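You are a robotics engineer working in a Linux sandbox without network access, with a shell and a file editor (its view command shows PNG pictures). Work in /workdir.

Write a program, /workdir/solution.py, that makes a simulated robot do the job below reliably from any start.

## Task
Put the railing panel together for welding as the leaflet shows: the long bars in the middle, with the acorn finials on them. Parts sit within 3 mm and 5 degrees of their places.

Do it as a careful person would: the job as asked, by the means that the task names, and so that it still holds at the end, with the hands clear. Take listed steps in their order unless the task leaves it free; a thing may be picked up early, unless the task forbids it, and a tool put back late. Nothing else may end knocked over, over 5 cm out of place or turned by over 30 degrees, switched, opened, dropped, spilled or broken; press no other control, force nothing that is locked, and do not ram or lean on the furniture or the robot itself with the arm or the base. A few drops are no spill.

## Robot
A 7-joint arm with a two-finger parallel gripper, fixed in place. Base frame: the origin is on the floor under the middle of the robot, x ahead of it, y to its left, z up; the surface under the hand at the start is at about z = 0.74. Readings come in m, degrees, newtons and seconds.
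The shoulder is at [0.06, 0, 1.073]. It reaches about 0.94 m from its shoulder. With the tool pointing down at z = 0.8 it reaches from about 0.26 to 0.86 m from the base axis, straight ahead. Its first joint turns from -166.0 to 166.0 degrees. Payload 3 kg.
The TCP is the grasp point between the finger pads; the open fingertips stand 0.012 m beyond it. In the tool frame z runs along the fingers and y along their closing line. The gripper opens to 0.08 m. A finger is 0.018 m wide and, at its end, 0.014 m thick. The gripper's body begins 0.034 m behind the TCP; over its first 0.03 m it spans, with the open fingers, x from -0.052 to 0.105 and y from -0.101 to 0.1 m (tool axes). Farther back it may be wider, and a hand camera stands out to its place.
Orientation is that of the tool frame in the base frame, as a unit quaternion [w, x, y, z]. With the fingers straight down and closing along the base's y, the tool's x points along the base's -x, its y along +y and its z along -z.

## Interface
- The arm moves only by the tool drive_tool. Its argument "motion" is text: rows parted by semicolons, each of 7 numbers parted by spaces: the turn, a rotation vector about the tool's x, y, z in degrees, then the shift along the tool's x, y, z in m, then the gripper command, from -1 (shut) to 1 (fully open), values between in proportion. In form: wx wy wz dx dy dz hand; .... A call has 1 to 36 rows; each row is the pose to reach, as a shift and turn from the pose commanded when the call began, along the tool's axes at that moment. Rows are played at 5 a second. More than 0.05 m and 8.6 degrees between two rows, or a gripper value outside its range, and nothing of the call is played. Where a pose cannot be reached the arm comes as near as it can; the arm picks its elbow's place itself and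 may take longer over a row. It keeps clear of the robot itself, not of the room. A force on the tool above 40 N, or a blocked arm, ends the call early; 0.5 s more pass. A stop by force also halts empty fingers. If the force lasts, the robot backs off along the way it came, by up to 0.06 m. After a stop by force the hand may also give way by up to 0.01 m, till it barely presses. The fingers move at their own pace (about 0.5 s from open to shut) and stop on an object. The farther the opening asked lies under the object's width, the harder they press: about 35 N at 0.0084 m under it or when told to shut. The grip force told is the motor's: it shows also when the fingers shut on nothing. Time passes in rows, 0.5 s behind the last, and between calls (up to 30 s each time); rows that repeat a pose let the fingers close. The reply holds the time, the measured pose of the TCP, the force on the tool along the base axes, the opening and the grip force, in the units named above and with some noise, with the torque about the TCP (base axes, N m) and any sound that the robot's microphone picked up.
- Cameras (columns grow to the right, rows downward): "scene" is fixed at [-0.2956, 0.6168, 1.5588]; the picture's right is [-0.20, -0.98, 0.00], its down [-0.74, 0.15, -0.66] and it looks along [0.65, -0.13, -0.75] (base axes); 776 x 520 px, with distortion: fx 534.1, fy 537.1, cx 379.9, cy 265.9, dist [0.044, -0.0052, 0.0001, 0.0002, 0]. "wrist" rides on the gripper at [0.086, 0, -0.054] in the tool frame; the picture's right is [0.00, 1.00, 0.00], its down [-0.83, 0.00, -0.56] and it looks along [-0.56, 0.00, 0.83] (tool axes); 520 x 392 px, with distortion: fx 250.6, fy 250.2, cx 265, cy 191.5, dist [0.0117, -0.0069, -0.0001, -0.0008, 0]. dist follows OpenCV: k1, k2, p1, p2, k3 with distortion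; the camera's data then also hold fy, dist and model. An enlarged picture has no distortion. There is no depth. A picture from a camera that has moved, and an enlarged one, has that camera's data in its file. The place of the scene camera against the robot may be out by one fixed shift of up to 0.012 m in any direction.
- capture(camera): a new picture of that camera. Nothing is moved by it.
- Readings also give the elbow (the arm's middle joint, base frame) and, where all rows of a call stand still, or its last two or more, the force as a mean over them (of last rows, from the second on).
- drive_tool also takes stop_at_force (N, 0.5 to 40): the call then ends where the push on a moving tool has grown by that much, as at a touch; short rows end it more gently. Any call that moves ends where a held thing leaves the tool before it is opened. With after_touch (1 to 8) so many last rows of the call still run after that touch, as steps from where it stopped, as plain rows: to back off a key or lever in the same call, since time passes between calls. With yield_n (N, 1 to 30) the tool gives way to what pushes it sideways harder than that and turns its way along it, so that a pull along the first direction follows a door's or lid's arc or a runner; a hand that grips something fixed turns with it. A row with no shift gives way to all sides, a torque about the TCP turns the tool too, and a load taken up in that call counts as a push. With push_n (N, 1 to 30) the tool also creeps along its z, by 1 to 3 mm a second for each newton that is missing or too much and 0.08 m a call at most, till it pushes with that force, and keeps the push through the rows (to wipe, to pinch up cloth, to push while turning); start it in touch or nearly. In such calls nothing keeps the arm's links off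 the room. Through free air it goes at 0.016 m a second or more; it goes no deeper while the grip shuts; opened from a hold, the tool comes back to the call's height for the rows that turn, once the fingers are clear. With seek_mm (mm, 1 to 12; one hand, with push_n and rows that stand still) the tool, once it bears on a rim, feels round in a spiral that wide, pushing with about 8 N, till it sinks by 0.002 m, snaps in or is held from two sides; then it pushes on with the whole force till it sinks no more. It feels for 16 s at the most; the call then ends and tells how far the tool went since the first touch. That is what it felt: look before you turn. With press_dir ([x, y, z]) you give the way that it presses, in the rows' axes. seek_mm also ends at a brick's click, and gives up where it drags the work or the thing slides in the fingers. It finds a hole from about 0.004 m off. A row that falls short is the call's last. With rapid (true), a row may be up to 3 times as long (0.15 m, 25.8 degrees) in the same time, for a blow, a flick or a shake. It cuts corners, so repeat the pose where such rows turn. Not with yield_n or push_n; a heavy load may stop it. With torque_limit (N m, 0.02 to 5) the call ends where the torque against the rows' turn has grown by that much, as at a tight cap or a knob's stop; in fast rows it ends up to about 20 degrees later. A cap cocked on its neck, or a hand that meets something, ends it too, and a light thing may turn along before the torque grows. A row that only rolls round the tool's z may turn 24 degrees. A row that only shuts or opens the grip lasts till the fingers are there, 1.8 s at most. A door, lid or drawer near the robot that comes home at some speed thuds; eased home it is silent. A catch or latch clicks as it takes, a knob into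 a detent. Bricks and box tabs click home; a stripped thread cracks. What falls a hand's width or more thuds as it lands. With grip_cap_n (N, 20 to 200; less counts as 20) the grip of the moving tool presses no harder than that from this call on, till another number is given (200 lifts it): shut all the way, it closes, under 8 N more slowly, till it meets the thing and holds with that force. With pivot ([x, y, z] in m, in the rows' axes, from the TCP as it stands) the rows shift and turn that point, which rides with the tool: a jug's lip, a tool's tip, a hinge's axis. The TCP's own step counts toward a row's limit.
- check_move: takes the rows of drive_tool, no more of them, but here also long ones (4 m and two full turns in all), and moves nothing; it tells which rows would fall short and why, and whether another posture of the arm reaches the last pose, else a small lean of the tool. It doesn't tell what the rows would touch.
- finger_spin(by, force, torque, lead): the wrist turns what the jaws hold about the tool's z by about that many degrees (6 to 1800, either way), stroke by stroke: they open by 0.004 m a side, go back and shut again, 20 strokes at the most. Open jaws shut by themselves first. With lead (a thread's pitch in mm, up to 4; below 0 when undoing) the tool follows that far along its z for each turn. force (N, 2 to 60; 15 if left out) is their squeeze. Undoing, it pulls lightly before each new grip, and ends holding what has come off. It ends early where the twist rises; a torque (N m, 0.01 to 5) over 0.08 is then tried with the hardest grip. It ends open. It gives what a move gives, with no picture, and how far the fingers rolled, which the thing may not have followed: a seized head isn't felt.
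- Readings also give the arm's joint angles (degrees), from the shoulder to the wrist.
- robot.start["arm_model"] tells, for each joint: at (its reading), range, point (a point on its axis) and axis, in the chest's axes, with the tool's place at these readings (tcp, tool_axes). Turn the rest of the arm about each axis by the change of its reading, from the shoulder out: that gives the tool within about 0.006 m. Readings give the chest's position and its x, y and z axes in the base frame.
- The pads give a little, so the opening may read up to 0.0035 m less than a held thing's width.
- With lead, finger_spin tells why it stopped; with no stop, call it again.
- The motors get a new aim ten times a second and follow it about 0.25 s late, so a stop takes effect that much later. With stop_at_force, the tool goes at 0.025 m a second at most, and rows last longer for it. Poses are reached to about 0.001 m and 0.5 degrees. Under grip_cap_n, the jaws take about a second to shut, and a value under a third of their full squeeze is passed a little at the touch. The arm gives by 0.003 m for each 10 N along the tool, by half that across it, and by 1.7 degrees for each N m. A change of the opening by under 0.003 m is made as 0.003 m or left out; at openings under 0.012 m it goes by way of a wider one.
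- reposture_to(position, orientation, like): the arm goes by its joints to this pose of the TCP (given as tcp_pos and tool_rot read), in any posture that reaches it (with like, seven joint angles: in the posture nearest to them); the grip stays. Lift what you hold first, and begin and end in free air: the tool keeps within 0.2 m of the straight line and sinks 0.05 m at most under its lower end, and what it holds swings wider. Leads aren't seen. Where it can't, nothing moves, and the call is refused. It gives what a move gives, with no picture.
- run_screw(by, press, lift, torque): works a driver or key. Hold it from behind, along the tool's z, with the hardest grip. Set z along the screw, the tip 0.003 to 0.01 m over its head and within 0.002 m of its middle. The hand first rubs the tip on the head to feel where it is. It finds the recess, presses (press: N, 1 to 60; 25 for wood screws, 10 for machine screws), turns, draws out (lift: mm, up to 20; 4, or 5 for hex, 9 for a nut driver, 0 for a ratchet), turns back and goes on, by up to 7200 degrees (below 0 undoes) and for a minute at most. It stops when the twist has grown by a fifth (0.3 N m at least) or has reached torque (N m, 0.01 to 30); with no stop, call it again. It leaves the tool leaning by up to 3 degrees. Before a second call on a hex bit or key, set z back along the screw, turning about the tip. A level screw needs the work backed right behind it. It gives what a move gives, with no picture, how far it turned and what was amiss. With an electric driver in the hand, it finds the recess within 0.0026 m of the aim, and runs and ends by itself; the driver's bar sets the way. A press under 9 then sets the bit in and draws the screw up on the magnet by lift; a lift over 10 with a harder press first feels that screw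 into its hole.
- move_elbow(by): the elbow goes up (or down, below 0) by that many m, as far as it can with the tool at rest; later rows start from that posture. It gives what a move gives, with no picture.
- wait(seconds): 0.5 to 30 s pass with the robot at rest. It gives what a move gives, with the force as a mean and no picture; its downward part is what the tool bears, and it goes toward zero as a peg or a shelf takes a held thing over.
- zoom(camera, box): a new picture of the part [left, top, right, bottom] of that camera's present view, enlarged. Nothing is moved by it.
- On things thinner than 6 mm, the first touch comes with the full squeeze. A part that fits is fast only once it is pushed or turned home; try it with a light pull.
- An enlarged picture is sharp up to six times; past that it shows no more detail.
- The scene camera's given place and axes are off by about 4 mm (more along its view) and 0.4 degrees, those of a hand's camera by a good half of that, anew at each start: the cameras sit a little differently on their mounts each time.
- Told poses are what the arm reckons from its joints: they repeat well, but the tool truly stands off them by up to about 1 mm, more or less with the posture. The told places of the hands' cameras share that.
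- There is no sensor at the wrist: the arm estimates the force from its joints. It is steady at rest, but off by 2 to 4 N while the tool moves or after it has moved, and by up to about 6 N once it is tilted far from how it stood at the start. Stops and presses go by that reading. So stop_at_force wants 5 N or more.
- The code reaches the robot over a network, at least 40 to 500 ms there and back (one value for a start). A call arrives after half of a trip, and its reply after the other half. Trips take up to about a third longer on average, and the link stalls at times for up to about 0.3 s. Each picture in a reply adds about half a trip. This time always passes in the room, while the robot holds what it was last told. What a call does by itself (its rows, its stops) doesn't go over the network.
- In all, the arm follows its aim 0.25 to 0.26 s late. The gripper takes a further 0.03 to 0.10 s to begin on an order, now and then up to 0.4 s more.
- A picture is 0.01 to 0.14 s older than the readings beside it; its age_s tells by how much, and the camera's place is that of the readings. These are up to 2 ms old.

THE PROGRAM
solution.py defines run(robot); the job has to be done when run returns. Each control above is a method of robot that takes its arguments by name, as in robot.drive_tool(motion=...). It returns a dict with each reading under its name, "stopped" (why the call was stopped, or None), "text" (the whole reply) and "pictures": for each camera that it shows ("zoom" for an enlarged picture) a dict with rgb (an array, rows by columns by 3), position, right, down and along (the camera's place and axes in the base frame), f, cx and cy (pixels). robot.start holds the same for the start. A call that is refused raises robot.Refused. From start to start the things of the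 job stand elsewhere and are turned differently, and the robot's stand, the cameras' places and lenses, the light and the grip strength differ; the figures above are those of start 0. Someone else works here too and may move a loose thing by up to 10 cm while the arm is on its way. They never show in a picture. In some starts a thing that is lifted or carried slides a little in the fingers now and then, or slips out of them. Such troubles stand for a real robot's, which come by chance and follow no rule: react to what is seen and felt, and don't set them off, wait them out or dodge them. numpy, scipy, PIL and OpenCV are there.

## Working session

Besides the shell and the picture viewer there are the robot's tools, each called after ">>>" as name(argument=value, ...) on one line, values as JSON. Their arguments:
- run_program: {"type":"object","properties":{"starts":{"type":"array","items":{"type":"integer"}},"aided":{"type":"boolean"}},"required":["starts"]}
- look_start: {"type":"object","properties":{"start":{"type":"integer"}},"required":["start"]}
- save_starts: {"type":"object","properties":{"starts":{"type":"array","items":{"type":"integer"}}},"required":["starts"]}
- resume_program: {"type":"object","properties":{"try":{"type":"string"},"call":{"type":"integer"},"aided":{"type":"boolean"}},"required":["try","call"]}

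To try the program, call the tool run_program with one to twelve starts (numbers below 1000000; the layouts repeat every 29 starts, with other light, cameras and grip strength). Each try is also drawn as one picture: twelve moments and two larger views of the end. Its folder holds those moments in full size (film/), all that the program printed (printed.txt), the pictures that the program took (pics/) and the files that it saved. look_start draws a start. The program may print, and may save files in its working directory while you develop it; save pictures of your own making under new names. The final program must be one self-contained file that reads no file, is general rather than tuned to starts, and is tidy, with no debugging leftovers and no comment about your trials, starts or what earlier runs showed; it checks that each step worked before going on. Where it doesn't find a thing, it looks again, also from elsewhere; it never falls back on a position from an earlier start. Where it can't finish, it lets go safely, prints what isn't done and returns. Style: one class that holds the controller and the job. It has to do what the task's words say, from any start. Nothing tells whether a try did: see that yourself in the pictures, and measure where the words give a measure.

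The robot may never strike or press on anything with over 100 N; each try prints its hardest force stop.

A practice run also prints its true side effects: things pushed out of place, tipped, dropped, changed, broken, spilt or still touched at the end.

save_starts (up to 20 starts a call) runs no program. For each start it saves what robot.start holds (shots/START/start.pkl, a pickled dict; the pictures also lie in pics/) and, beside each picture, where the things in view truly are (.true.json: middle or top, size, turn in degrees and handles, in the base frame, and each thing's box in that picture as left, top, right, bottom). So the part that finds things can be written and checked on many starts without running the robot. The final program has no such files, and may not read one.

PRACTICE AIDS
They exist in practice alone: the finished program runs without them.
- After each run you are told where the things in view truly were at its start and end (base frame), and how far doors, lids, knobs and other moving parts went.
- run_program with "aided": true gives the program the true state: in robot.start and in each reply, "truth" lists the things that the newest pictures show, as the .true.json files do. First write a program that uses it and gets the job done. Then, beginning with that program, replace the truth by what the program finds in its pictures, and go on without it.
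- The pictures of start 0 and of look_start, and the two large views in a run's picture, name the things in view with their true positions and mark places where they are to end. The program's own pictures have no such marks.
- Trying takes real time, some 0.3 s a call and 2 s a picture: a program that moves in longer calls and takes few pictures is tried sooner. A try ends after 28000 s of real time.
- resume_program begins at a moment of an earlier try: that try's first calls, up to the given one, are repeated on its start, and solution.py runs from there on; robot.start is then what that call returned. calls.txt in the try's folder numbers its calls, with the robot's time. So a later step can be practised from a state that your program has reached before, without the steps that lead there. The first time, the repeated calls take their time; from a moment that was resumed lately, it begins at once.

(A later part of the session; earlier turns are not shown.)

```bash
cd /workdir && cat src/plan.py
```

```text
def slot(kind, x, foot, guides=(), fall=0.0, care=400):
    """A place in the panel: along the base, and the height of the part's underside.

    With it go the bars that guide the part, how far it may slide down them by itself, and what each metre of that costs."""
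    axes = turn([np.pi / 2, 0, 0]) if kind == "ring" else np.eye(3)
    centre = np.array([x, 0, foot + np.abs(axes[2]) @ SHAPES[kind].half])
    return Record(kind=kind, centre=centre, axes=axes, guides=guides, fall=fall, care=care,
                  entry=max((BAR_TOPS[k] for k in guides), default=BASE_TOP) - foot)


BASE_TOP, BAR_FOOT = 0.036, 0.008
BARS = ["short bar", "long bar", "long bar", "short bar"]
BAR_TOPS = [BAR_FOOT + 2 * SHAPES[kind].half[2] for kind in BARS]
SLOTS = [*(slot(BARS[k], HOLES[k], BAR_FOOT) for k in (1, 2, 0, 3)),
         *(slot("sleeve", HOLES[k], BASE_TOP, [k], 0.066, 150) for k in range(4)),
         slot("rail", 0, 0.061, range(4), 0.076, 250),
         *(slot("ring", HOLES[k] + PITCH / 2, 0.076, [k, k + 1], 0.018) for k in (1, 0, 2)),
         slot("rail", 0, 0.124, range(4), 0.022),
         *(slot("ball finial", HOLES[k], BAR_TOPS[k] - 0.015, [k]) for k in (0, 3)),
         *(slot("acorn finial", HOLES[k], BAR_TOPS[k] - 0.015, [k]) for k in (1, 2))]


def hold(p, axes, width, cost):
    """A way to hold a part: the tool's pose in the part's axes."""
    return Record(p=np.array(p, float), axes=axes, width=width, cost=cost)


def leaning_holds(heights, width, leans, backs, cost=0.0):
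    """Holds across a part's axis: (height on the axis, cost) pairs, leans of the tool, and distances kept short of the axis."""
    return [hold(UP * z - back * pointing(0, lean)[:, 2], pointing(0, lean), width, cost + extra + abs(lean) / 15 + back / 0.005)
            for (z, extra), lean, back in itertools.product(heights, leans, backs)]


def rim_hold(ahead, below, cost):
    """A ring pinched by its faces, with its middle so far ahead of and below the TCP."""
    axes = turn([np.pi / 2, 0, 0]) @ pointing(0)
    return hold(-axes @ [ahead, 0, below], axes, 0.02, cost)


def least_height(axes, opening):
    """How far over the table the TCP must stay for the hand to clear it."""
    return max(0.0025 - lowest(np.zeros(3), axes, finger_boxes(opening, opening)), 0.003 - lowest(np.zeros(3), axes, PALM))


def lying_holds(kind, station, width):
    """Holds for a round part on its side, with the hand low and leaning: across it at a station on its axis, or by its ends."""
    rest, holds = lying(kind, 0), []
    for heading, at, span in ((0, station, width), (180, station, width), (90, 0, 2 * rest.shape.half[2])):
        for pitch in (0, 25, 40, 50, 55):
            axes = pointing(heading, pitch)
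            p = at * rest.axes[:, 2] * [1, 1, 0] + (least_height(axes, span) + 0.0005 - rest.p[2]) * (UP - level(heading) / 3)
            holds.append(hold(p @ rest.axes, rest.axes.T @ axes, span, 8 + pitch / 20))
    return holds


LEANS = (0, 15, -15, 30, -30, 45, -45, -60, 90)
HOLDS = {
    "long bar": leaning_holds([(0.076, 0)], 0.016, LEANS[:-1], (0, 0.013)) + leaning_holds([(0, 0)], 0.016, [90], [0.007]),
    "short bar": leaning_holds([(0.062, 0)], 0.016, LEANS[:-1], (0, 0.013)) + leaning_holds([(0, 0)], 0.016, [90], [0.007]),
    "sleeve": leaning_holds([(0.004, 0)], 0.025, (*LEANS, 54), (0, 0.003, 0.007)) + lying_holds("sleeve", 0, 0.025),
    "ball finial": leaning_holds([(-0.0055, 0), (-0.012, 0.1)], 0.024, LEANS, (0, 0.003, 0.007)) + lying_holds("ball finial", -0.012, 0.024),
    "acorn finial": leaning_holds([(-0.0065, 0), (-0.013, 0.1)], 0.024, LEANS, (0, 0.003, 0.007)) + lying_holds("acorn finial", -0.013, 0.024),
    "rail": [hold([x, 0, z], pointing(0, lean), 0.03, abs(lean) / 10 + abs(x) / 0.01 + extra)
             for x in (0, -0.033, 0.033) for lean in (0, 15, -15, 30, -30) for z, extra in ((0.0072, 0), (0.01, 2.5))],
    "ring": [rim_hold(0, 0.026, 0), rim_hold(0, 0.03, 1), rim_hold(0.013, 0.0295, 1), rim_hold(-0.013, 0.029, 1),
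             hold([-0.003, 0, 0.013], pointing(0, 57), 0.048, 5),
             *leaning_holds([(0, 0)], 0.048, (0, 30, 45, 60, 90, -60, -45, -30), [0.008], 1)],
}
# Turns about the vertical and about the tool's x that the closing fingers make good, with their costs.
SKEWS = [(turn(UP * np.radians(yaw)), turn([np.radians(roll), 0, 0]), cost)
         for yaw, roll, cost in ((0, 0, 0), (0, 7, 5), (0, -7, 5), (18, 0, 6.5), (-18, 0, 6.5), (0, 13, 7.5), (0, -13, 7.5))]
MARGINS = ((0.012, 0.0), (0.006, 1.0), (0.003, 2.5), (0.0015, 4.0))


def alike(body):
    """All the attitudes in which a part is the same as in its own."""
    step = {"rail": 180, "ring": 5}.get(body.kind, 15)
    ends = [np.eye(3)] if "finial" in body.kind else [np.eye(3), np.diag([1.0, -1.0, -1.0])]
    return [body.axes @ turn(UP * np.radians(a)) @ end for a in range(0, 360, step) for end in ends]


def strain(p, axes):
    """How awkward a tool pose is for the arm; infinite if it is out of reach."""
    if axes[2, 2] > -0.45 or abs(axes[2, 1]) > 0.24:
        return np.inf
    arm, tilt = posture(p, axes), angle_between(axes[:, 2], -UP)
    spin = max(abs(arm.spin), abs(wrap(attitude(axes)[0] - bearing(p) - 225)))
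    if not (0.27 < arm.stretch < 0.709 and spin < 156 and 14 < arm.bend < 135 and arm.twist < 100 and radius_of(arm.wrist) > 0.19):
        return np.inf
    return (max(arm.stretch - 0.69, 0) / 0.015 + max(spin - 110, 0) / 60 + max(30 - arm.bend, 0) / 10 + arm.twist / 90
            + tilt / 25 + (tilt / 35) ** 2 + 10 * abs(axes[2, 1]))


def rise_needed(p, axes, openings, margin, points, floor):
    """How far the hand and arm must rise from a pose to keep a margin from the points and to clear the table."""
    fingers, palm = finger_boxes(*openings, margin), grown(PALM, margin)
    frames = [(p, axes, np.vstack([fingers, palm])), *arm_frames(p, axes, margin + 0.004)]
    return max(-headroom(frames, points), floor + least_height(axes, openings[1]) - p[2])


def gape(width):
    """The opening with which the fingers come to a part and leave it."""
    return min(width + 0.016, 0.08)


def clear_of(part, p, axes, openings):
    """Whether the hand can go straight up from a part without touching it."""
    return headroom([(p, axes, np.vstack([finger_boxes(*openings), grown(PALM, 0.002)]))], tops([part])) >= 0


def cheapest(options, judge, limit):
    """The best of (cost, option) pairs below a limit, where judging one gives (further cost, result)."""
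    best = (limit, None)
    for cost, option in sorted(options, key=lambda pair: pair[0]):
        if cost >= best[0]:
            break
        extra, result = judge(option, best[0] - cost)
        if cost + extra < best[0]:
            best = (cost + extra, result)
    return best if best[1] else (np.inf, None)


def plan_pick(part, grip, points, floor, limit):
    """The best tool pose at which to take a part with a hold."""
    upright = part.shape.solids[0].round and abs(part.axes[2, 2]) > 0.9
    poses = [(extra, (part.p + axes @ grip.p, yaw @ axes @ grip.axes @ roll)) for axes in alike(part) if abs((axes @ grip.axes)[2, 1]) < 0.15
             for yaw, roll, extra in (SKEWS[:1] if upright else SKEWS) if extra < limit]
    openings = (gape(grip.width),) * 2

    def judge(pose, _):
        for margin, cost in MARGINS[:3]:
            if rise_needed(*pose, openings, margin, points, floor) <= 0:
                return (cost, pose) if clear_of(part, *pose, openings) else (np.inf, None)
        return np.inf, None

    return cheapest([(extra + strain(*pose), pose) for extra, pose in poses], judge, limit)


def plan_release(goal, grip, points, floor, limit, now=None):
    """The best tool pose, coming from the axes `now`, at which a held part is at its goal; with the height at which to let go."""
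    poses = [(goal.body.p + axes @ grip.p, axes @ grip.axes) for axes in alike(goal.body)]
    openings = (grip.width, gape(grip.width))

    def judge(pose, _):
        best = (np.inf, None)
        for margin, cost in reversed(MARGINS):
            rise = max(rise_needed(*pose, openings, margin, points, floor), 0)
            if rise > goal.fall + 1e-6:
                break
            if cost + rise * goal.care < best[0]:
                best = (cost + rise * goal.care, Record(p=pose[0], axes=pose[1], margin=margin, rise=rise))
        return best if best[1] and clear_of(goal.body, *pose, (openings[1],) * 2) else (np.inf, None)

    return cheapest([(strain(p, axes) + (0 if now is None else turn_between(now, axes) / 200), (p, axes))
                     for p, axes in poses if abs(axes[2, 1]) < 0.07], judge, limit)


def plan_move(parts, goal, bodies, floor):
    """The best way to take one of some like parts, from among all the bodies, and bring it to a goal; with its cost."""
    def around(p, without):
        return tops([body for body in neighbours(p, bodies, 0.4) if body is not without])

    near_goal, near_parts = around(goal.body.p, parts[0] if len(parts) == 1 else None), [around(part.p, part) for part in parts]

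    def judge(grip, limit):
        release_cost, release = plan_release(goal, grip, near_goal, floor, limit)
        best = (np.inf, None)
        for part, points in zip(parts, near_parts) if release else ():
            cost, pick = plan_pick(part, grip, points, floor, min(limit, best[0]) - release_cost)
            if pick:
                best = (cost + release_cost, Record(part=part, grip=grip, pick=pick, release=release))
        return best

    return cheapest([(grip.cost, grip) for grip in HOLDS[parts[0].kind]], judge, 60)


def centre_line(body):
    return body.p + np.outer(np.linspace(-1, 1, 7), long_axis(body) * body.shape.half.max())


def comfort(body, points, base, table):
    """The free room around a part on the table, and how well it lies there for the hand."""
    line = centre_line(body)
    room = min(np.linalg.norm(points[:, :2] - line[:, None, :2], axis=2).min(), table_inset(table, line).min())
    return room, min(room, 0.09) + 0.5 * min(distance(base, body.p), 0.2) - max(abs(radius_of(body.p) - 0.57) - 0.15, 0)


def plan_push(part, others, base, table):
    """The best push with the fingertips that slides a part to where it lies better, or tips a rail off its edge."""
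    points, own = tops(neighbours(part.p, others, 0.5)), tops([part])
    on_edge = part.kind == "rail" and abs(part.axes[2, 2]) < 0.5
    long = part.shape.half.max() > 0.05
    present = comfort(part, points, base, table)[1] - 0.03 * on_edge
    least_inset = min(table_inset(table, centre_line(part)).min() - 0.006, 0.03)
    pushes = []
    for way in np.arange(0, 360, 90 if long else 22.5) + heading_of(long_axis(part)):
        ahead, gains = level(way), []
        for length in np.arange(0.02, 0.21, 0.02):
            body = moved(part, part.p + length * ahead)
            if clashes(body, others) or table_inset(table, centre_line(body)).min() < least_inset:
                break
            gains.append((length, comfort(body, points, base, table)[1] - present - 0.15 * length))
        if not gains or best_of(gains)[0][1] < 0.005:
            continue
        (length, gain), = best_of(gains)
        broadside = long and abs(ahead @ long_axis(part)) < 0.5
        rear = part.p + ahead * ((own - part.p) @ ahead).min()
        headings = np.append(way + np.arange(0, 360, 90), heading_of(base.axes[:, 1]) + np.array([0, 180]))
        for heading, pitch in itertools.product(headings, (0, 20, -20, 40, 52)):
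            axes, opening = pointing(heading, pitch), 0.05 * (broadside and abs(ahead @ level(heading)) > 0.99)
            tips = finger_boxes(opening, opening)[::len(FINGER), CORNERS, range(3)].reshape(-1, 3) @ axes.T
            p = rear - ahead * ((tips @ ahead).max() + 0.008)
            p[2] = table.z + (0.02 if on_edge else 0.003) - tips[:, 2].min()
            push = Record(p=p, axes=axes, shift=ahead * (length + 0.008), opening=opening)
            pushes.append((max(strain(p, axes), strain(p + push.shift, axes)) - 200 * gain, push))

    def judge(push, _):
        stations = [(0, np.vstack([points, own])), *((t, points) for t in np.linspace(0.125, 1, 8))]
        free = all(rise_needed(push.p + t * push.shift, push.axes, (push.opening,) * 2, 0.003, near, table.z) <= 0 for t, near in stations)
        return (0, push) if free else (np.inf, None)

    return cheapest(pushes, judge, 40)[1]
```

```bash
cd /workdir && cat src/detect.py
```

```text
CELL, CELLS = 0.003, 800
CORNER = SHOULDER[:2] - CELL * CELLS / 2
FLAT = [level(0), level(90)]
LEAFLET_LEAN = np.radians(27)
SEED_HEIGHT = 0.015


def blueness(view):
    if "blue" not in view.fields:
        rgb = cv2.GaussianBlur(view.rgb.astype(np.float32), (0, 0), 0.8) + 4
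        view.fields["blue"] = np.log(rgb[..., 2] / rgb[..., 0])
    return view.fields["blue"]


def covered(view, table):
    """From 0 where the picture is as blue as the bare table around to 1 where it shows something else."""
    if "covered" not in view.fields:
        blue = blueness(view) - table.white
        coarse = blue[::4, ::4]
        weight = np.clip((coarse - 0.2) / 0.15, 0, 1) ** 2
        usual = (cv2.GaussianBlur(coarse * weight, (0, 0), 8) + 0.025) / (cv2.GaussianBlur(weight, (0, 0), 8) + 0.05)
        view.fields["covered"] = np.clip((0.78 - blue / cv2.resize(usual, blue.shape[::-1])) / 0.22, 0, 1)
    return view.fields["covered"]


def warm(view, table):
    """1 where the picture shows wood or brass."""
    return (blueness(view) < table.white - 0.3).astype(np.float32)


def from_above(view, image, z):
    """A picture as it falls on the level plane at a height, on the plan's grid."""
    lens = np.array([[view.f, 0, view.centre[0]], [0, view.f, view.centre[1]], [0, 0, 1]])
    plane = view.axes.T @ np.column_stack([CELL * level(0), CELL * level(90), np.append(CORNER, z) - view.eye])
    flat = cv2.warpPerspective(image.astype(np.float32), lens @ plane, (CELLS, CELLS), flags=cv2.WARP_INVERSE_MAP | cv2.INTER_LINEAR)
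    steps = np.arange(CELLS, dtype=np.float32)
    return flat * (plane[2, 0] * steps + plane[2, 1] * steps[:, None] + plane[2, 2] > 0.05)


def cell_place(index, z):
    """The place of a cell of the plan, given by its flat index."""
    return np.append(CORNER + CELL * np.array(divmod(index, CELLS))[::-1], z)


def find_table(views, z):
    """The light's colour on the white fingers, and for each cell of the plan how far inside the table's edge it lies."""
    fingers = [blueness(view)[(view.usable == 0) & (view.rgb.min(axis=2) > 100) & (view.rgb.max(axis=2) < 250)] for view in views]
    table = Record(z=z, white=float(np.median(np.concatenate(fingers))))
    votes = sum(from_above(view, (0.5 - covered(view, table)) * view.usable, z) for view in views)
    labels = ndimage.label(cv2.morphologyEx((votes > 0.2).astype(np.uint8), cv2.MORPH_OPEN, np.ones((13, 13))))[0]
    sizes = np.bincount(labels.ravel())
    sizes[0] = 0
    hull = cv2.convexHull(cv2.findNonZero((sizes[labels] > 0.25 * sizes.max()).astype(np.uint8)))
    table.inset = CELL * cv2.distanceTransform(cv2.fillConvexPoly(np.zeros((CELLS, CELLS), np.uint8), hull, 1), cv2.DIST_L2, 5)
    return table


def find_leaflet(views, table):
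    """Finds the leaning leaflet by its lower edge, and strikes the ground that it stands on from the table."""
    front = thing("front", UP * table.z, shape=loose_shape([box([-0.21, -0.03, 0], [0.21, 0.03, 0.1])]))
    field = plan(views, table, (), [covered(view, table) for view in views], table.z + 0.002)
    bare = cv2.morphologyEx((field < 0).astype(np.uint8), cv2.MORPH_OPEN, np.ones((5, 5)))
    field[CELL * cv2.distanceTransform(1 - bare, cv2.DIST_L2, 5) > 0.065] = 0
    front, match = match_footprint(field, front)
    if match < 0.45:
        return []
    axes = front.axes if front.axes[:, 1] @ (front.p - SHOULDER) > 0 else front.axes @ turn(UP * np.pi)
    leaflet = thing("leaflet", front.p - 0.03 * axes[:, 1], axes @ turn([-LEAFLET_LEAN, 0, 0]))
    leaflet = slide(leaflet, views, (), FLAT, 0.03)[0]
    for window in (0.012, 0.004):
        leaflet = fit(leaflet, views, (), [(d, 0.02) for d in FLAT], [(UP, 5)], window)[0]
    rows, columns = CELL * np.indices((CELLS, CELLS))
    offsets = np.dstack([columns, rows]) + CORNER - leaflet.p[:2]
    along, behind = offsets @ leaflet.axes[:2, 0], offsets @ unit(leaflet.axes[:2, 2])
    table.inset = np.minimum(table.inset, np.maximum(np.maximum(np.abs(along) - 0.21, -behind), 0)).astype(np.float32)
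    for view in views:
        view.fields.pop("table")
    return [leaflet]


def table_inset(table, points):
    """How far inside the table's edge points lie."""
    cells = np.clip(np.round((points[..., :2] - CORNER) / CELL).astype(int), 0, CELLS - 1)
    return table.inset[cells[..., 1], cells[..., 0]]


def telling(view, table, known):
    """The pixels that would show the bare table if there were nothing on it but the known things."""
    if "table" not in view.fields:
        rows, columns = np.indices(view.usable.shape)
        rays = np.dstack([columns - view.centre[0], rows - view.centre[1], np.full(rows.shape, view.f)]) @ view.axes.T
        ground = view.eye + rays * ((table.z - view.eye[2]) / np.minimum(rays[..., 2:], -1e-3))
        view.fields["table"] = view.usable * (table_inset(table, ground) > 0.008)
    spread = 2 * int(1 + 0.002 * view.f / (view.eye[2] - table.z)) + 1
    return view.fields["table"] * (1 - cv2.dilate(silhouette(view, known).astype(np.uint8), np.ones((spread, spread))))


def plan(views, table, known, images, z):
    """What the pictures' images agree on at a height: up to 0.5 where they are all set, -0.5 where clear, 0 where unseen."""
    total, count = 0.0, 0.0
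    for view, image in zip(views, images):
        weight = telling(view, table, known) * (3 - 2 * image)
        total, count = total + from_above(view, (image - 0.5) * weight, z), count + from_above(view, weight, z)
    return total / np.maximum(count, 1) * (table.inset > 0)


def match_footprint(field, body):
    """Where a body's footprint, turned any way about the vertical, best matches a plan; and how well (up to 1)."""
    count = int((body.shape.reach + 0.025) / CELL)
    rows, columns = CELL * np.mgrid[-count:count + 1, -count:count + 1]
    gap = np.min([distance(body, np.dstack([body.p[0] + columns, body.p[1] + rows, np.full(rows.shape, body.p[2] + z)]))
                  for z in (0.003, 0.02)], axis=0)
    inside, around = gap < 0, (gap > 0.006) & (gap < 0.02)
    kernel = (inside / inside.sum() - around / around.sum()).astype(np.float32)
    left, top, width, height = cv2.boundingRect((field != 0).astype(np.uint8))
    best = (0.0, 0, 0)
    for heading in np.arange(0, 180, 3.0) if width else ():
        turned = cv2.warpAffine(kernel, cv2.getRotationMatrix2D((count, count), -heading, 1), kernel.shape)
        _, score, _, (column, row) = cv2.minMaxLoc(cv2.filter2D(field[top:top + height, left:left + width], -1, turned, borderType=cv2.BORDER_CONSTANT))
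        best = max(best, (score, (top + row) * CELLS + left + column, heading))
    return moved(body, cell_place(best[1], body.p[2]), turn(UP * np.radians(best[2])) @ body.axes), best[0]


def best_views(views, p, count=3):
    """The views that show a place most nearly from above."""
    showing = [view for view in views if sample(view.usable, project(view, p)[0][None, None])[0, 0] > 0.5]
    return sorted(showing, key=lambda view: unit(p - view.eye)[2])[:count]


def settle(body, views, others, window):
    """Fits a body that rests on a level face; it keeps its height unless the pictures are clearly against that."""
    turns = [] if stands(body) else [(UP, 10)]
    fitted, share = fit(body, views, others, [(d, 0.01) for d in FLAT] + [(UP, 0.0007)], turns, window)
    if abs(fitted.p[2] - body.p[2]) < 0.002:
        fitted.p[2] = body.p[2]
    return fitted, share


def best_of(pairs, count=1):
    """The best of (body, merit) pairs."""
    return sorted(pairs, key=lambda pair: -pair[1])[:count]


def refind(body, views, others, radius):
    """Measures a resting thing again within a radius of where it was; returns it with the share of it that fits."""
    return best_of(settle(guess, views, others, 0.003) for guess in (body, slide(body, views, others, FLAT, radius)[0]))[0]


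def fit_freely(body, views, others):
    """Fits a body that may lean any way."""
    for window in (0.006, 0.003):
        body, share = fit(body, views, others, [(d, 0.005) for d in np.eye(3)], [(d, 15) for d in np.eye(3)], window)
    return body, share


def lying(kind, z):
    """A round part as it lies on its side on a face at a height."""
    solid = SHAPES[kind].solids[0]
    heights = [(np.max(solid.radii * np.cos(t) - solid.heights * np.sin(t)), t) for t in np.radians(np.arange(-6, 6.1, 0.5))]
    height, tilt = min(heights)
    return thing(kind, UP * (z + height), turn([0, np.pi / 2 - tilt, 0]))


def standing(kind, z):
    return thing(kind, UP * (z + SHAPES[kind].half[2]))


def stands(body):
    """Whether a body is round and upright, and so the same from all sides."""
    return body.shape.solids[0].round and abs(body.axes[2, 2]) > 0.99


def steady_rests(kind, z):
    """The ways in which a part stays put on a face at a height, the handiest first."""
    rests = [standing(kind, z)] * ("bar" not in kind) + ([] if kind == "rail" else [lying(kind, z)])
    return rests[::-1] if kind == "ring" else rests


def long_axis(body):
    return body.axes[:, body.shape.half.argmax()]


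def spot_block(body, views, table, known):
    """Where a long thing that rests on the table as `body` does seems to be; with the matches of its footprint and its edges."""
    wooden = body.shape.tone == "wood"
    images = [warm(view, table) if wooden else covered(view, table) * (1 - warm(view, table)) for view in views]
    body, match = match_footprint(plan(views, table, known, images, table.z + 0.01), body)
    near = best_views(views, body.p)
    body, share = settle(slide(body, near, known, FLAT, 0.012)[0], near, known, 0.006)
    return body, match, share


def find_block(kind, views, table, known):
    """A list of the base, the rack or the tray; empty if it is not to be seen."""
    body, match, share = spot_block(thing(kind, UP * table.z), views, table, known)
    return [body] if match > 0.5 and share > 0.4 and match + share > 1.15 else []


def find_propped(body, views, others, lifts):
    """A long part with its ends raised from those of `body` by two of the lifts, or on its edge; with its share."""
    along, length = long_axis(body), 2 * body.shape.half.max()
    poses = [((a + b) / 2, np.cross(along, UP) * np.arcsin((a - b) / length)) for a, b in itertools.product(lifts, repeat=2) if abs(a - b) < 0.07]
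    if body.kind == "rail":
        poses.append((body.shape.half[1] - body.shape.half[2], along * np.pi / 2))
    guesses = [slide(moved(body, body.p + lift * UP, turn(UP * np.radians(swing)) @ turn(tilt) @ body.axes), views, others, FLAT, 0.024)
               for lift, tilt in poses for swing in (-3, 0, 3)]
    return best_of(fit_freely(guess, views, others) for guess, _ in best_of(guesses, 5))[0]


def filled(body, views, table, others):
    """The shares of a body's picture that are not bare table, and that are warm in colour."""
    masks = [silhouette(view, [body]) * view.usable * ~silhouette(view, others) for view in views]
    area = max(sum(mask.sum() for mask in masks), 1)
    return [float(sum((mask * image(view, table)).sum() for view, mask in zip(views, masks)) / area) for image in (covered, warm)]


def rack_bars(rack, kind):
    """Bars of a kind as they would stand in each hole of a rack."""
    return [thing(kind, rack.p + x * rack.axes[:, 0] + (0.004 + SHAPES[kind].half[2]) * UP) for x in RACK_HOLES]


def bars_in(rack, views, table, known):
    """The bars that stand in a rack."""
    found = []
    for guesses in zip(rack_bars(rack, "long bar"), rack_bars(rack, "short bar")):
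        tips = [slide(tip_of(bar), views, known, FLAT, 0.006) for bar in guesses]
        tip, match = max(tips, key=lambda pair: pair[1])
        bar = thing(tip.kind, tip.p)
        if match > 0.4 and slide(bar, views, known, FLAT, 0.002)[1] > 0.4 and filled(bar, views, table, known)[0] > 0.6:
            found.append(bar)
    return found


def neighbours(p, bodies, radius):
    return [body for body in bodies if np.linalg.norm(body.p - p) < radius + body.shape.reach]


def still_there(body, views, table, known):
    """Whether pictures show a thing where it was."""
    near, others = best_views(views, body.p), [other for other in neighbours(body.p, known, 0.15) if other is not body]
    seen, share = refind(body, near, others, 0.004)
    return share > 0.5 and np.linalg.norm(seen.p - body.p) < 0.003 and filled(seen, near, table, others)[0] > 0.5


def clashes(body, others, depth=0.0025):
    """Whether a body would reach into one of the others."""
    skin = body.p + body.shape.skin[::4] @ body.axes.T
    return any(distance(other, skin, hollow=True).min() < -depth for other in neighbours(body.p, others, body.shape.reach))


def overlap(body, views, table, clear):
    """From 0 to 1, how well a body matches what covers the table in and around its picture, among the `clear` pixels."""
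    both, either = 120, 200
    for view, pixels in zip(views, clear):
        mask, spread = silhouette(view, [body]), 2 * int(0.006 * view.f / project(view, body.p)[1]) + 1
        patch = covered(view, table) * pixels * cv2.dilate(mask.astype(np.uint8), np.ones((spread, spread)))
        both, either = both + patch[mask].sum(), either + pixels[mask].sum() + patch[~mask].sum()
    return float(both / either)


def identify(seed, views, table, known, kinds):
    """The part, standing, lying or leaning, that best explains the pictures near a place just over a face; and its merit."""
    others, ground = neighbours(seed, known, 0.15), seed - SEED_HEIGHT * UP
    clear = [telling(view, table, known) for view in views]

    def tried(body, heading):
        body, match = slide(moved(body, body.p + ground, turn(UP * np.radians(heading)) @ body.axes), views, others, FLAT, 0.014)
        return body, 0.0 if clashes(body, others, 0.005) else match * overlap(body, views, table, clear)

    def rated(body, share):
        if (filled(body, views, table, others)[1] > 0.4) != (body.shape.tone == "brass") or clashes(body, others):
            return body, 0.0
        return body, (share + slide(body, views, others, FLAT, 0.0005)[1] + overlap(body, views, table, clear)) / 3

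    guesses = best_of([tried(standing(kind, 0), 0) for kind in kinds], 3)
    results = [rated(*settle(body, views, others, 0.003)) for body, _ in guesses]
    if best_of(results)[0][1] < 0.72:
        for kind in (kind for kind in kinds if "bar" not in kind):
            guesses += best_of([tried(lying(kind, 0), heading) for heading in range(0, 360 if "finial" in kind else 180, 15)], 2)
        results += [rated(*settle(body, views, others, 0.003)) for body, _ in best_of(guesses[len(results):], 4)]
    if best_of(results)[0][1] < 0.62 and best_of(guesses)[0][1] > 0.15:
        for body, _ in best_of(guesses, 3):
            body, share = fit_freely(body, views, others)
            results.append(rated(body, share - 0.2))
    return best_of(results)[0]


def ledges(bodies):
    """Places just over the upper faces of blocks, where a fallen part could lie."""
    places = []
    for body in bodies:
        for solid in body.shape.solids if body.kind in ("base", "rack", "tray", "rail") else ():
            counts = np.maximum(np.round(solid.half[:2] / 0.011), 1)
            for x, y in itertools.product(*((2 * np.arange(count) + 1) / count - 1 for count in counts)):
                places.append(body.p + body.axes @ (solid.centre + solid.half * [x, y, 1]) + SEED_HEIGHT * UP)
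    return places


def taken(p, bodies):
    return any(distance(body, p) < 0.008 for body in bodies)


def strange_places(views, table, known):
    """Places where something stands on the table that no known thing explains: the middles of flat rings, then the clearest first."""
    field = 2 * np.maximum(plan(views, table, known, [covered(view, table) for view in views], table.z + SEED_HEIGHT), 0)
    rows, columns = CELL * np.mgrid[-10:11, -10:11]
    wall, sector = np.exp(-((np.hypot(rows, columns) - 0.0228) / 0.002) ** 2), np.floor(np.arctan2(rows, columns) / np.pi * 4) % 8
    arcs = np.sort([cv2.filter2D(field, -1, wall * (sector == k) * 8 / wall.sum()) for k in range(8)], axis=0)
    lumps, places = cv2.GaussianBlur(field, (0, 0), 0.007 / CELL), []
    for score, least in ((arcs[2:5].mean(axis=0) - 2 * lumps, 0.15), (lumps, 0.2)):
        peaks = np.flatnonzero((score > least) & (score == cv2.dilate(score, np.ones((9, 9)))))
        places += [cell_place(index, table.z + SEED_HEIGHT) for index in peaks[np.argsort(-score.ravel()[peaks])]]
    return [p for p in places if radius_of(p) < 0.93 and not taken(p, known)]
```

```bash
cd /workdir && cat src/vision.py; cat src/rec.py src/tail.py src/drops.py
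```

```text
def project(view, points):
    """Pixels and depths of points."""
    local = (points - view.eye) @ view.axes
    depth = np.maximum(local[..., 2], 1e-3)
    return view.centre + view.f * local[..., :2] / depth[..., None], depth


def pixel_motion(view, points, motion):
    """How far the pixels of points move when the points make a small motion."""
    return (project(view, points + 1e-4 * motion)[0] - project(view, points)[0]) / 1e-4


def in_frame(view, pixels, border=2):
    height, width = view.rgb.shape[:2]
    return (pixels >= border).all(axis=-1) & (pixels[..., 0] < width - 1 - border) & (pixels[..., 1] < height - 1 - border)


def hidden(points, eye, body, margin):
    """Which points are hidden from the eye by a body."""
    rays = unit(eye - points)
    nearest = ((body.p - points) * rays).sum(axis=1)
    close = np.linalg.norm(points + rays * nearest[:, None] - body.p, axis=1) < body.shape.reach + margin + 0.001
    result = np.zeros(len(points), bool)
    if close.any():
        steps = nearest[close, None] + np.arange(-body.shape.reach, body.shape.reach, 0.002)
        ahead = (steps > 0.0005) & (steps < np.linalg.norm(eye - points[close], axis=1)[:, None])
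        gaps = distance(body, points[close, None] + steps[..., None] * rays[close, None], hollow=True)
        result[close] = ((gaps < margin) & ahead).any(axis=1)
    return result


def outline(body, view, others=()):
    """Points on the visible edges of a body, and the picture's unit normals across them."""
    edges = body.shape.edges
    sight = (view.eye - body.p) @ body.axes - edges[:, :3]
    one, other = (edges[:, 6:9] * sight).sum(axis=1) > 0, (edges[:, 9:12] * sight).sum(axis=1) > 0
    keep = (one != other) | ((edges[:, 12] > 0) & one)
    keep &= in_frame(view, project(view, body.p + edges[:, :3] @ body.axes.T)[0], -40)
    edges, sight = edges[keep], sight[keep]
    tangents = np.where(edges[:, 12:] > 0, edges[:, 3:6], unit(np.cross(edges[:, 6:9] + edges[:, 9:12], sight)))
    points, tangents = body.p + edges[:, :3] @ body.axes.T, tangents @ body.axes.T
    seen = ~hidden(points, view.eye, body, -0.0003)
    for cover in others:
        seen[seen] = ~hidden(points[seen], view.eye, cover, 0.0003)
    along = unit(pixel_motion(view, points[seen], tangents[seen]))
    return points[seen], np.column_stack([along[:, 1], -along[:, 0]])


def silhouette(view, bodies):
    """Mask of the pixels that bodies cover."""
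    total = np.zeros(view.rgb.shape[:2], np.uint8)
    rim = np.array([level(a) for a in range(0, 360, 15)])
    signs = np.array(list(itertools.product((-1, 1), repeat=3)))

    def hull_mask(body, pieces):
        mask = np.zeros_like(total)
        for piece in pieces:
            pixels, depth = project(view, body.p + piece @ body.axes.T)
            if depth.max() > 0.01:
                hull = cv2.convexHull(np.clip(pixels * 16, -1e6, 1e6).astype(np.int32))
                cv2.fillConvexPoly(mask, hull, 1, shift=4)
        return mask

    for body in bodies:
        for solid in body.shape.solids:
            if not solid.round:
                total |= hull_mask(body, [solid.centre + signs * solid.half])
                continue
            rings = [r * rim + z * UP for r, z in zip(solid.radii, solid.heights)]
            mask = hull_mask(body, [np.vstack(pair) for pair in zip(rings, rings[1:])])
            if solid.bore > 0.02:
                ends = [hull_mask(body, [solid.bore * rim + z * UP]) for z in solid.heights[[0, -1]]]
                mask &= 1 - (ends[0] & ends[1])
            total |= mask
    return total > 0


def sample(image, pixels):
    """Bilinear look-up at a two-dimensional array of pixels."""
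    return cv2.remap(image, pixels.astype(np.float32), None, cv2.INTER_LINEAR, borderMode=cv2.BORDER_CONSTANT)


def smoothed(view, sigma):
    """The picture on a scale on which edges in light and shade weigh alike."""
    return cv2.GaussianBlur(np.sqrt(view.rgb.astype(np.float32) + 8), (0, 0), sigma)


def edge_field(view, sigma):
    """Per pixel, the doubled direction of its edge, of length near 1 on any clear edge."""
    if sigma not in view.fields:
        image = smoothed(view, sigma)
        gx, gy = (cv2.Sobel(image, cv2.CV_32F, *d, scale=sigma / 8) for d in ((1, 0), (0, 1)))
        xx, yy, xy = (gx * gx).sum(axis=2), (gy * gy).sum(axis=2), (gx * gy).sum(axis=2)
        view.fields[sigma] = np.dstack([xx - yy, 2 * xy]) / (xx + yy + 0.2 ** 2)[..., None]
    return view.fields[sigma]


def slide(body, views, others, directions, radius):
    """Moves a body along two directions to where its edges match best; returns it with the match (0 to 1)."""
    sights = [(view, *outline(body, view, others)) for view in views]
    sights = [(view, points, normals) for view, points, normals in sights if len(points) >= 12]
    if not sights:
        return body, 0.0
    scales = [view.f / np.median(project(view, points)[1]) for view, points, _ in sights]
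    step = max(radius / 12, 0.0005, 1 / max(scales))
    count = int(np.ceil(radius / step))
    grid = step * np.array([g for g in itertools.product(range(-count, count + 1), repeat=2) if np.hypot(*g) <= count + 0.5])
    match, seen = 0.0, 0.0
    for (view, points, normals), scale in zip(sights, scales):
        pick = np.linspace(0, len(points) - 1, min(len(points), 150)).astype(int)
        points, (nx, ny) = points[pick], normals[pick].T
        moves = np.stack([pixel_motion(view, points, d) for d in directions])
        where = project(view, points)[0] + np.tensordot(grid, moves, 1)
        field = sample(edge_field(view, float(np.clip(2.0 ** np.round(np.log2(step * scale)), 1, 8))), where)
        usable = sample(view.usable, where)
        match = match + ((field[..., 0] * (nx * nx - ny * ny) + field[..., 1] * 2 * nx * ny) * usable).sum(axis=1)
        seen = seen + usable.sum(axis=1)
    match = match / np.maximum(seen, 60)
    best = match.argmax()
    return moved(body, body.p + grid[best] @ np.array(directions)), float(match[best])


def find_edges(view, points, normals, window):
    """For each outline point, the offset in pixels to the picture's nearest clear edge, its weight, and if it is in view.

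    An edge is put where the light itself changes fastest, since blur moves it on any other scale."""
    if "light" not in view.fields:
        view.fields["even"] = smoothed(view, 0.9)
        view.fields["light"] = cv2.GaussianBlur((view.rgb.astype(np.float32) / 255) ** 2.2, (0, 0), 0.9)
    steps = np.arange(-np.ceil(window) - 2.5, np.ceil(window) + 2.6, 0.5)
    line = project(view, points)[0][:, None] + steps[:, None] * normals[:, None]
    along = np.column_stack([-normals[:, 1], normals[:, 0]])[:, None]
    profiles = [np.mean([sample(view.fields[name], line + k * along) for k in (-1.5, 0, 1.5)], axis=0) for name in ("even", "light")]
    strength, change = (np.linalg.norm(colours[:, 2:] - colours[:, :-2], axis=2) for colours in profiles)
    left, middle, right, strength, steps = change[:, :-2], change[:, 1:-1], change[:, 2:], strength[:, 1:-1], steps[2:-2]
    clear = strength ** 2 / (strength ** 2 + 0.2 ** 2)
    merit = ((middle >= left) & (middle > right)) * clear * strength ** 0.25 * np.exp(-(steps / window) ** 2)
    row, best = np.arange(len(points)), merit.argmax(axis=1)
    a, b, c = left[row, best], middle[row, best], right[row, best]
    offsets = steps[best] + 0.25 * np.clip((c - a) / np.maximum(2 * b - a - c, 1e-9), -1, 1)
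    usable = (sample(view.usable, line[:, [0, -1]]) > 0.99).all(axis=1)
    return offsets, clear[row, best] * (merit[row, best] > 0) * usable, usable


def edge_rows(body, view, others, window, motions):
    """Matches a body's outline to a picture: how each match answers to the motions, its offset and its weight.

    Offsets are in units of an edge's usual error. A motion is a shift, a turn and the point that it turns about."""
    points, normals = outline(body, view, others)
    if len(points) < 12:
        return Record(slopes=np.zeros((0, len(motions))), offsets=np.zeros(0), weights=np.zeros(0), spans=np.zeros(0), due=0)
    scale = view.f / np.median(project(view, points)[1])
    tolerance = max(0.7, 0.0002 * scale)
    span = max(window * scale, 1.8 * tolerance)
    offsets, weights, usable = find_edges(view, points, normals, span)
    slopes = [(pixel_motion(view, points, v + np.cross(w, points - about)) * normals).sum(axis=1) for v, w, about in motions]
    return Record(slopes=np.column_stack(slopes) / tolerance, offsets=offsets / tolerance, weights=weights,
                  spans=np.full(len(points), span / tolerance), due=max(usable.sum(), 0.3 * len(points)))


def robust_step(rows, amounts):
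    """The step that best meets the matches, where each amount is expected within 1 of zero; and the share that it meets."""
    slopes, offsets, weights, spans = (np.concatenate([getattr(r, name) for r in rows]) for name in ("slopes", "offsets", "weights", "spans"))
    step = np.zeros(len(amounts))
    for narrowing in np.geomspace(1, 1 / 3, 6):
        trust = 0.2 * weights / (1 + ((offsets - slopes @ step) / np.maximum(spans * narrowing, 1)) ** 2) ** 2
        step = np.linalg.solve((slopes.T * trust) @ slopes + np.eye(len(step)), (slopes.T * trust) @ offsets - amounts)
    met = weights * (np.abs(offsets - slopes @ step) < 1.5)
    return step, float(met.sum() / max(sum(r.due for r in rows), 20))


def freedoms(shifts, turns):
    """Shift and turn vectors of (direction, spread) pairs; turns spread in degrees."""
    linear = [np.multiply(d, spread) for d, spread in shifts] + [np.zeros(3)] * len(turns)
    angular = [np.zeros(3)] * len(shifts) + [np.multiply(d, np.radians(spread)) for d, spread in turns]
    return np.array(linear), np.array(angular)


def fit(body, views, others, shifts, turns=(), window=0.002):
    """Fits a body to the edges in pictures by the given shifts and turns; returns it with the share of it that fits."""
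    linear, angular = freedoms(shifts, turns)
    start, amounts, share = body, np.zeros(len(linear)), 0.0
    for narrowing in (1, 0.6, 0.35, 0.2) if views else ():
        motions = [(v, w, body.p) for v, w in zip(linear, angular)]
        step, share = robust_step([edge_rows(body, view, others, window * narrowing, motions) for view in views], amounts)
        amounts += step
        body = moved(start, start.p + amounts @ linear, turn(amounts @ angular) @ start.axes)
    return body, share


def mount_view(view, mount):
    """Sets a view's camera from its told place and the error of its mounting: a shift and a turn in camera axes."""
    eye, axes = view.told
    view.eye, view.axes = eye + axes @ mount[:3], axes @ turn(mount[3:])


def wrist_view(picture, mount, p, axes, opening, held=()):
    """An enlarged wrist picture with its camera, the hand in it, and the pixels that the hand and its load leave usable."""
    told = (np.array(picture["position"]), np.column_stack([picture[name] for name in ("right", "down", "along")]))
    view = Record(rgb=picture["rgb"], told=told, f=picture["f"], centre=np.array([picture["cx"], picture["cy"]]), fields={})
    mount_view(view, mount)
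    view.hand = thing("hand", p, axes, loose_shape([box(*span) for span in [*finger_boxes(opening, opening), PALM[0]]]))
    view.frame = np.pad(np.ones(np.subtract(view.rgb.shape[:2], 4), np.float32), 2)
    spread = 2 * int(1 + view.f / 125) + 1
    view.usable = view.frame * (1 - cv2.dilate(silhouette(view, [view.hand, *held]).astype(np.uint8), np.ones((spread, spread))))
    return view


def calibrate(base, views):
    """Finds the camera's mounting error and the base's pose together from views in different attitudes."""
    linear, angular = freedoms([(level(0), 0.01), (level(90), 0.01), (UP, 0.0005)], [(UP, 3)])
    spread = np.array([0.002, 0.002, 0.003, 0.005, 0.005, 0.005])
    start, amounts = base, np.zeros(10 + 3 * len(views))
    for window in (0.005, 0.004, 0.003, 0.002, 0.001, 0.0006, 0.0004):
        rows = []
        for k, view in enumerate(views):
            mount_view(view, amounts[4:10] * spread)
            sway = np.kron(np.eye(len(views))[:, k:k + 1], 0.0004 * np.eye(3))
            view.eye = view.eye + amounts[10:] @ sway
            motions = [(v, w, base.p) for v, w in zip(linear, angular)]
            motions += [(-view.axes @ m[:3], -view.axes @ m[3:], view.eye) for m in np.diag(spread)]
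            motions += [(-v, np.zeros(3), base.p) for v in sway]
            rows.append(edge_rows(base, view, (), window, motions))
        step, share = robust_step(rows, amounts)
        amounts += step
        base = moved(start, start.p + amounts[:4] @ linear, turn(amounts[:4] @ angular) @ start.axes)
    return amounts[4:10] * spread, base, share


def tip_of(bar):
    """A standing bar with only the edges of its upper end."""
    edges = bar.shape.edges
    return thing(bar.kind, bar.p, bar.axes, Record(**{**vars(bar.shape), "edges": edges[edges[:, 2] > bar.shape.half[2] - 0.02]}))


# ---- development only ----
import pickle, time, traceback
class Recorder:
    def __init__(s, robot):
        s._r = robot; s.start = robot.start; s.Refused = robot.Refused; s.log = []; s.last = robot.start; s.tag = ''; s.truth = {}
        s._keep('start', {}, robot.start)
    def _keep(s, name, k, r):
        pics = {c: {a: b for a, b in p.items() if a != 'rgb'} for c, p in r.get('pictures', {}).items()}
        for c, p in r.get('pictures', {}).items():
            pics[c]['file'] = 'p%03d_%s.png' % (len(s.log), c)
        if 'tcp_pos' in r: s.last = r
        s.log.append(dict(name=name, args=k, tag=s.tag, pics=pics, reply={a: b for a, b in r.items() if a != 'pictures'},
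                          tcp=s.last['tcp_pos'], rot=s.last['tool_rot'], width=s.last['width']))
    def __getattr__(s, name):
        f = getattr(s._r, name)
        def call(**k):
            r = f(**k); s._keep(name, k, r); return r
        return call
    def save(s):
        pickle.dump(s.log, open('log.pkl', 'wb'))
def run(robot):
    robot=Recorder(robot)
    import io,contextlib
    buf=io.StringIO();G=globals();t0=time.time()
    np.set_printoptions(precision=1,suppress=True,linewidth=200)
    def desc(b): return '%s %s z%s h%.0f'%(b.kind,np.round(b.p*1e3,1),np.round(b.axes[:,2],2).tolist(),heading_of(b.axes[:,0]))
    def note(*a): print('[%d %.0fs]'%(len(robot.log)-1,robot.last['time_s']),*a)
    G['note']=note
    def hook(owner,name,before=None,after=None):
        if owner and not hasattr(owner,name): return
        f=getattr(owner,name) if owner else G[name]
        def g(*a,**k):
            old=robot.tag
            if owner and name in TAGS: robot.tag=name
            c=before(*a,**k) if before else None
            try: r=f(*a,**k)
            finally: robot.tag=old
            if after: after(r,c,*a,**k)
            return r
        if owner: setattr(owner,name,g)
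        else: G[name]=g
    TAGS=('sweep','calibrate','study','find_bars','pick','line_up','insert','set_down','misfit','clear_hand','push_clear','search_ledges','find_lying','unwind')
    P=PanelBuilder;S=Record(share=None,shares=[],merits=[])
    def keep(r,c,*a,**k): S.share=round(r[1],2);S.shares.append(S.share)
    hook(None,'fit',after=keep)
    hook(None,'identify',after=lambda r,c,*a:S.merits.append(round(r[1],2)))
    hook(P,'search_ledges',before=lambda s,k:S.merits.clear(),after=lambda r,c,s,k:note('ledges',k,[desc(b) for b in s.loose if b.kind==k],len(S.merits),sorted(S.merits)[-4:]))
    for n in ('sweep','find_bars','clear_hand','insert','unwind'): hook(P,n)
    hook(P,'calibrate',after=lambda r,c,s:note('mount',s.mount*1e3,desc(s.base)))
    def surveyed(r,c,s):
        note('survey', 'cpu %.0f'%time.process_time(),'missing',{k:s.missing(k) for k in HOLDS if s.missing(k)},[b.kind for b in s.fixtures],desc(s.base))
        print('     ','; '.join('%s%s %.0f %.0f'%(b.kind[:5],'' if (abs(b.axes[2,2])>.9)!=(b.kind=='ring') else '(toppled)',*b.p[:2]*1e3) for b in s.loose))
    hook(P,'survey',after=surveyed)
    hook(P,'study',before=lambda s,p,**k:(S.merits.clear(),list(s.loose+s.fixtures))[1],after=lambda r,c,s,p,**k:note('study',p*1e3,k or '',[desc(b) for b in s.loose+s.fixtures if not any(b is o for o in c)],S.merits))
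    hook(P,'install',before=lambda s,p:note('=====',p.kind,round(p.centre[0],3)))
    hook(P,'pick',before=lambda s,m:(S.shares.clear(),note('pick',desc(m.part),'att',attitude(m.pick[1]),'grip',m.grip.p*1e3,'rel',attitude(m.release.axes),m.release.margin,round(m.release.rise,3))),after=lambda r,c,s,m:note('  gripped',s.width,S.shares))
    hook(P,'measure_load',before=lambda s,v:(S.shares.clear(),s.load)[1],after=lambda r,c,s,v:note('  load',(s.load.p-c.p)*1e3,np.degrees(turn_vector(s.load.axes@c.axes.T)),r,max(S.shares)))
    hook(P,'locate',before=lambda s,*a:(S.shares.clear(),s.base)[1],after=lambda r,c,s,p,v:note('  base',(s.base.p-c.p)*1e3,'%.2f'%wrap(heading_of(s.base.axes[:,0])-heading_of(c.axes[:,0])),'tips',(r.p-s.seat(p).p)*1e3,S.shares))
    hook(P,'line_up',after=lambda r,c,s,p:note('  release',attitude(r.axes),r.margin,round(r.rise,4)))
    hook(P,'feel',after=lambda r,c,s,p,*a:note('  feel',r,(s.p-p)*1e3,robot.last['ft_force']))
    def fitted(r,c,s,p,*a):
        seat=s.seat(p);note('  misfit',p.kind,round(r[0],2),S.shares[-2:],(r[1].p-seat.p)@s.base.axes*1e3,np.degrees(turn_vector(r[1].axes@seat.axes.T))@s.base.axes)
    hook(P,'misfit',after=fitted)
    hook(P,'set_down',before=lambda s,g:note('set down',desc(g.body)))
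    def played(r,c,s,*a,**k):
        if not r and 'stop_at_force' not in k: note('  STOP',robot.last['stopped'],robot.last['joint angles'],robot.last['ft_force'])
    hook(P,'play',after=played)
    hook(P,'push_clear',before=lambda s,p:note('push',desc(p)))
    hook(None,'plan_push',after=lambda r,c,*a:note('  plan',r and (r.p*1e3,attitude(r.axes),r.shift*1e3)))
    hook(P,'find_lying',before=lambda s,*a:S.shares.clear(),after=lambda r,c,s,k,v:note('lying',k,r and desc(s.loose[-1]),S.shares))
    hook(P,'withdraw',before=lambda s:note('withdraw',s.joints))
    def looked(r,c,s,*a,**k): robot.log[-1]['world']=dict(mount=s.mount,things=[(b.kind,b.p,b.axes) for b in s.obstacles()],load=s.load and (s.load.kind,s.load.p,s.load.axes),floor=s.floor,white=s.table and s.table.white)
    hook(P,'look',after=looked)
    with contextlib.redirect_stdout(buf):
        try: (G.get('job') or (lambda r:PanelBuilder(r).build()))(robot)
        except Exception: traceback.print_exc(file=buf)
        note('thuds',[(i,l['tag']) for i,l in enumerate(robot.log) if 'thud' in l['reply'].get('text','')])
        note('end real %.0f cpu %.0f'%(time.time()-t0,time.process_time()))
    open('out.txt','w').write(buf.getvalue()); robot.save()
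    print('\n'.join(l for l in buf.getvalue().split('\n') if l.startswith(('Setback','Not done','The ')) or 'Error' in l)[-600:])


def job(robot):
    """dev: opens the gripper at random moments of a carry"""
    rng=np.random.default_rng(int(abs(robot.start['tcp_pos'][0]*1e4+robot.start['tcp_pos'][1]*1e7+robot.start['pictures']['wrist']['f']*1e3))+SEED)
    B=PanelBuilder(robot);inner=robot._r
    st=Record(rows=0,at=None,load=False,done={})
    class Wrap:
        def __getattr__(s,n): return getattr(inner,n)
        def drive_tool(s,motion,**k):
            rows=[r.split() for r in motion.split(';')]
            if B.load and not st.load:
                kind=B.load.kind;st.rows=0;st.at=None
                if st.done.get(kind,0)<1 and rng.random()<DROP.get(kind,0): st.at=int(rng.integers(4,34))
            st.load=bool(B.load)
            if B.load and st.at is not None and 'stop_at_force' not in k:
                if st.rows+len(rows)>st.at:
                    j=st.at-st.rows;kind=B.load.kind;st.done[kind]=st.done.get(kind,0)+1;st.at=None
                    rows=(rows+[list(rows[-1]) for _ in range(3)])[:min(j+3,36)]
                    for r in rows[j:]: r[6]='%.3f'%min((B.width+0.008)/0.04-1,1)
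                    inner.drive_tool(motion='; '.join(' '.join(r) for r in rows))
                    r=inner.drive_tool(motion='0 0 0 0 0 0 %s'%rows[-1][6]);r['stopped']='the held thing left the tool'
                    note('DROP',kind,robot.tag,np.array(r['tcp_pos'])*1e3);return r
                st.rows+=len(rows)
            return inner.drive_tool(motion=motion,**k)
    robot._r=Wrap()
    B.build()
SEED=0
DROP={'long bar':.3,'short bar':.3,'sleeve':.3,'rail':.6,'ring':.5,'ball finial':.6,'acorn finial':.6}
```

```bash
cd /workdir && grep -n "Setback\|Not done" runs/011_start40/out.txt | cut -c1-200; cat dv.py t16.py t18.py
```

```text
18:Setback: something new lies next to the long bar.
26:Setback: something new lies next to the long bar.
33:Setback: something new lies next to the long bar.
125:Setback: something new lies next to the rail.
131:Setback: something new lies next to the rail.
142:Setback: something new lies next to the rail.
148:Setback: something new lies next to the rail.
186:Setback: something new lies next to the ring.
192:Setback: something new lies next to the ring.
204:Setback: something new lies next to the ring.
209:Setback: something new lies next to the ring.
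242:Setback: the hand cannot get at the rail.
250:Setback: the hand cannot get at the rail.
263:Setback: the hand cannot get at the rail.
271:Setback: the hand cannot get at the rail.
288:Setback: the hand cannot get at the rail.
296:Setback: the hand cannot get at the rail.
307:Setback: the hand cannot get at the rail.
313:Setback: the hand cannot get at the rail.
315:Not done: rail, ball finial, ball finial, acorn finial, acorn finial
from vt import *
def wview(l):
    w=l['world'];return mkview(l,w['mount'])
def wthings(l):
    w=l['world'];T=[thing(*t) for t in w['things']]
    if w['load']:
        k,p,a=w['load'];R=rot_of({'tool_rot':l['rot']});T.append(thing(k,np.array(l['tcp'])+R@p,R@a))
    return T
def shot(l,k=1,over=True):
    v=wview(l);T=wthings(l)
    im=draw(v,[t for t in T if np.linalg.norm(t.p-v.eye)<0.6] if over else [],T,k=k) if over else cv2.resize(v.rgb[:,:,::-1],None,fx=k,fy=k,interpolation=cv2.INTER_CUBIC)
    cv2.putText(im,'%d %s'%(l['i'],l['tag']),(4,14),0,0.5,(0,255,255),1);return im
if __name__=='__main__':
    ims=[]
    for a in sys.argv[3:]:
        run,ids=a.split(':');L=load('runs/'+run)
        for i in ids.split(','):
            over=not i.endswith('r');i=int(i.rstrip('r'))
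            while L[i]['name']!='zoom': i-=1
            ims.append(shot(L[i],1,over))
    mont(ims,'v/'+sys.argv[1],int(sys.argv[2]),520)
from dv import *
exec(open('/workdir/src/main.py').read())
def builder(run,i):
    L=load('runs/'+run)
    while 'world' not in L[i]: i+=1
    w=L[i]['world'];B=object.__new__(PanelBuilder);T=[thing(*t) for t in w['things']]
    B.floor=w['floor'];B.mount=w['mount'];B.load=None;B.p=np.array(L[i]['tcp']);B.axes=rot_of({'tool_rot':L[i]['rot']});B.setbacks=0
    B.base=[t for t in T if t.kind=='base'][0];B.fixtures=[t for t in T if t.kind in('leaflet','tray','rack','unknown')]
    B.placed=[s for s in SLOTS if any(t.kind==s.kind and np.linalg.norm(t.p-B.seat(s).p)<1e-5 for t in T)]
    B.loose=[t for t in T if t.kind in HOLDS and not any(np.linalg.norm(t.p-B.seat(s).p)<1e-5 for s in B.placed)]
    V=[wview(l) for l in L[:14] if l['name']=='zoom' and l['tag']=='sweep'];B.table=find_table(V,B.floor);find_leaflet(V,B.table);B.L=L
    return B
def desc(b): return '%s %s z%s h%.0f'%(b.kind,np.round(b.p*1e3,1),np.round(b.axes[:,2],2).tolist(),heading_of(b.axes[:,0]))
def mdesc(c,m): return (round(c,1),m and ('pick',attitude(m.pick[1]).round(),'grip',(m.grip.p*1e3).round(1),'rel',attitude(m.release.axes).round(),m.release.margin,round(m.release.rise*1e3)))
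if __name__=='__main__':
    B=builder('010_start33',772);place=B.open_places()[0]
    for part in [p for p in B.loose if p.kind=='ball finial']:
        print(desc(part));oth=B.obstacles(without=part);pts=tops(oth)
        print([(round(attitude(g.axes)[1]),round(plan_pick(part,g,pts,B.floor,40)[0],1)) for g in HOLDS[part.kind] if abs(g.p[2])<.1 and plan_pick(part,g,pts,B.floor,40)[1]])
        for goal in B.resting_places(part):
            t=time.time();print('  ',desc(goal.body),mdesc(*plan_move(part,goal,oth,B.floor)),mdesc(*B.plan_for(goal.body,place,oth)),round(time.time()-t,1))
from t16 import *
def trial(B,part):
    place=[p for p in B.open_places() if p.kind==part.kind][0];t=time.time()
    print(desc(part),'direct',mdesc(*B.plan_for([part],place,B.obstacles())))
    for goal in B.resting_places(part):
        if B.plan_for([goal.body],place,B.obstacles(without=part))[1]:
            c,m=plan_move([part],goal,B.obstacles(),B.floor)
            if m: print('   restage',desc(goal.body),mdesc(c,m));break
    r=plan_push(part,B.obstacles(without=part),B.base,B.table)
    print('   push',r and (r.p*1e3,attitude(r.axes),r.shift*1e3,r.opening),round(time.time()-t))
if __name__=='__main__':
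    B=builder('010_start33',772)
    for part in [p for p in B.loose if p.kind=='ball finial']: trial(B,part)
    B=builder('010_start36',540)
    for part in [p for p in B.loose if p.kind=='rail']: trial(B,part)
```

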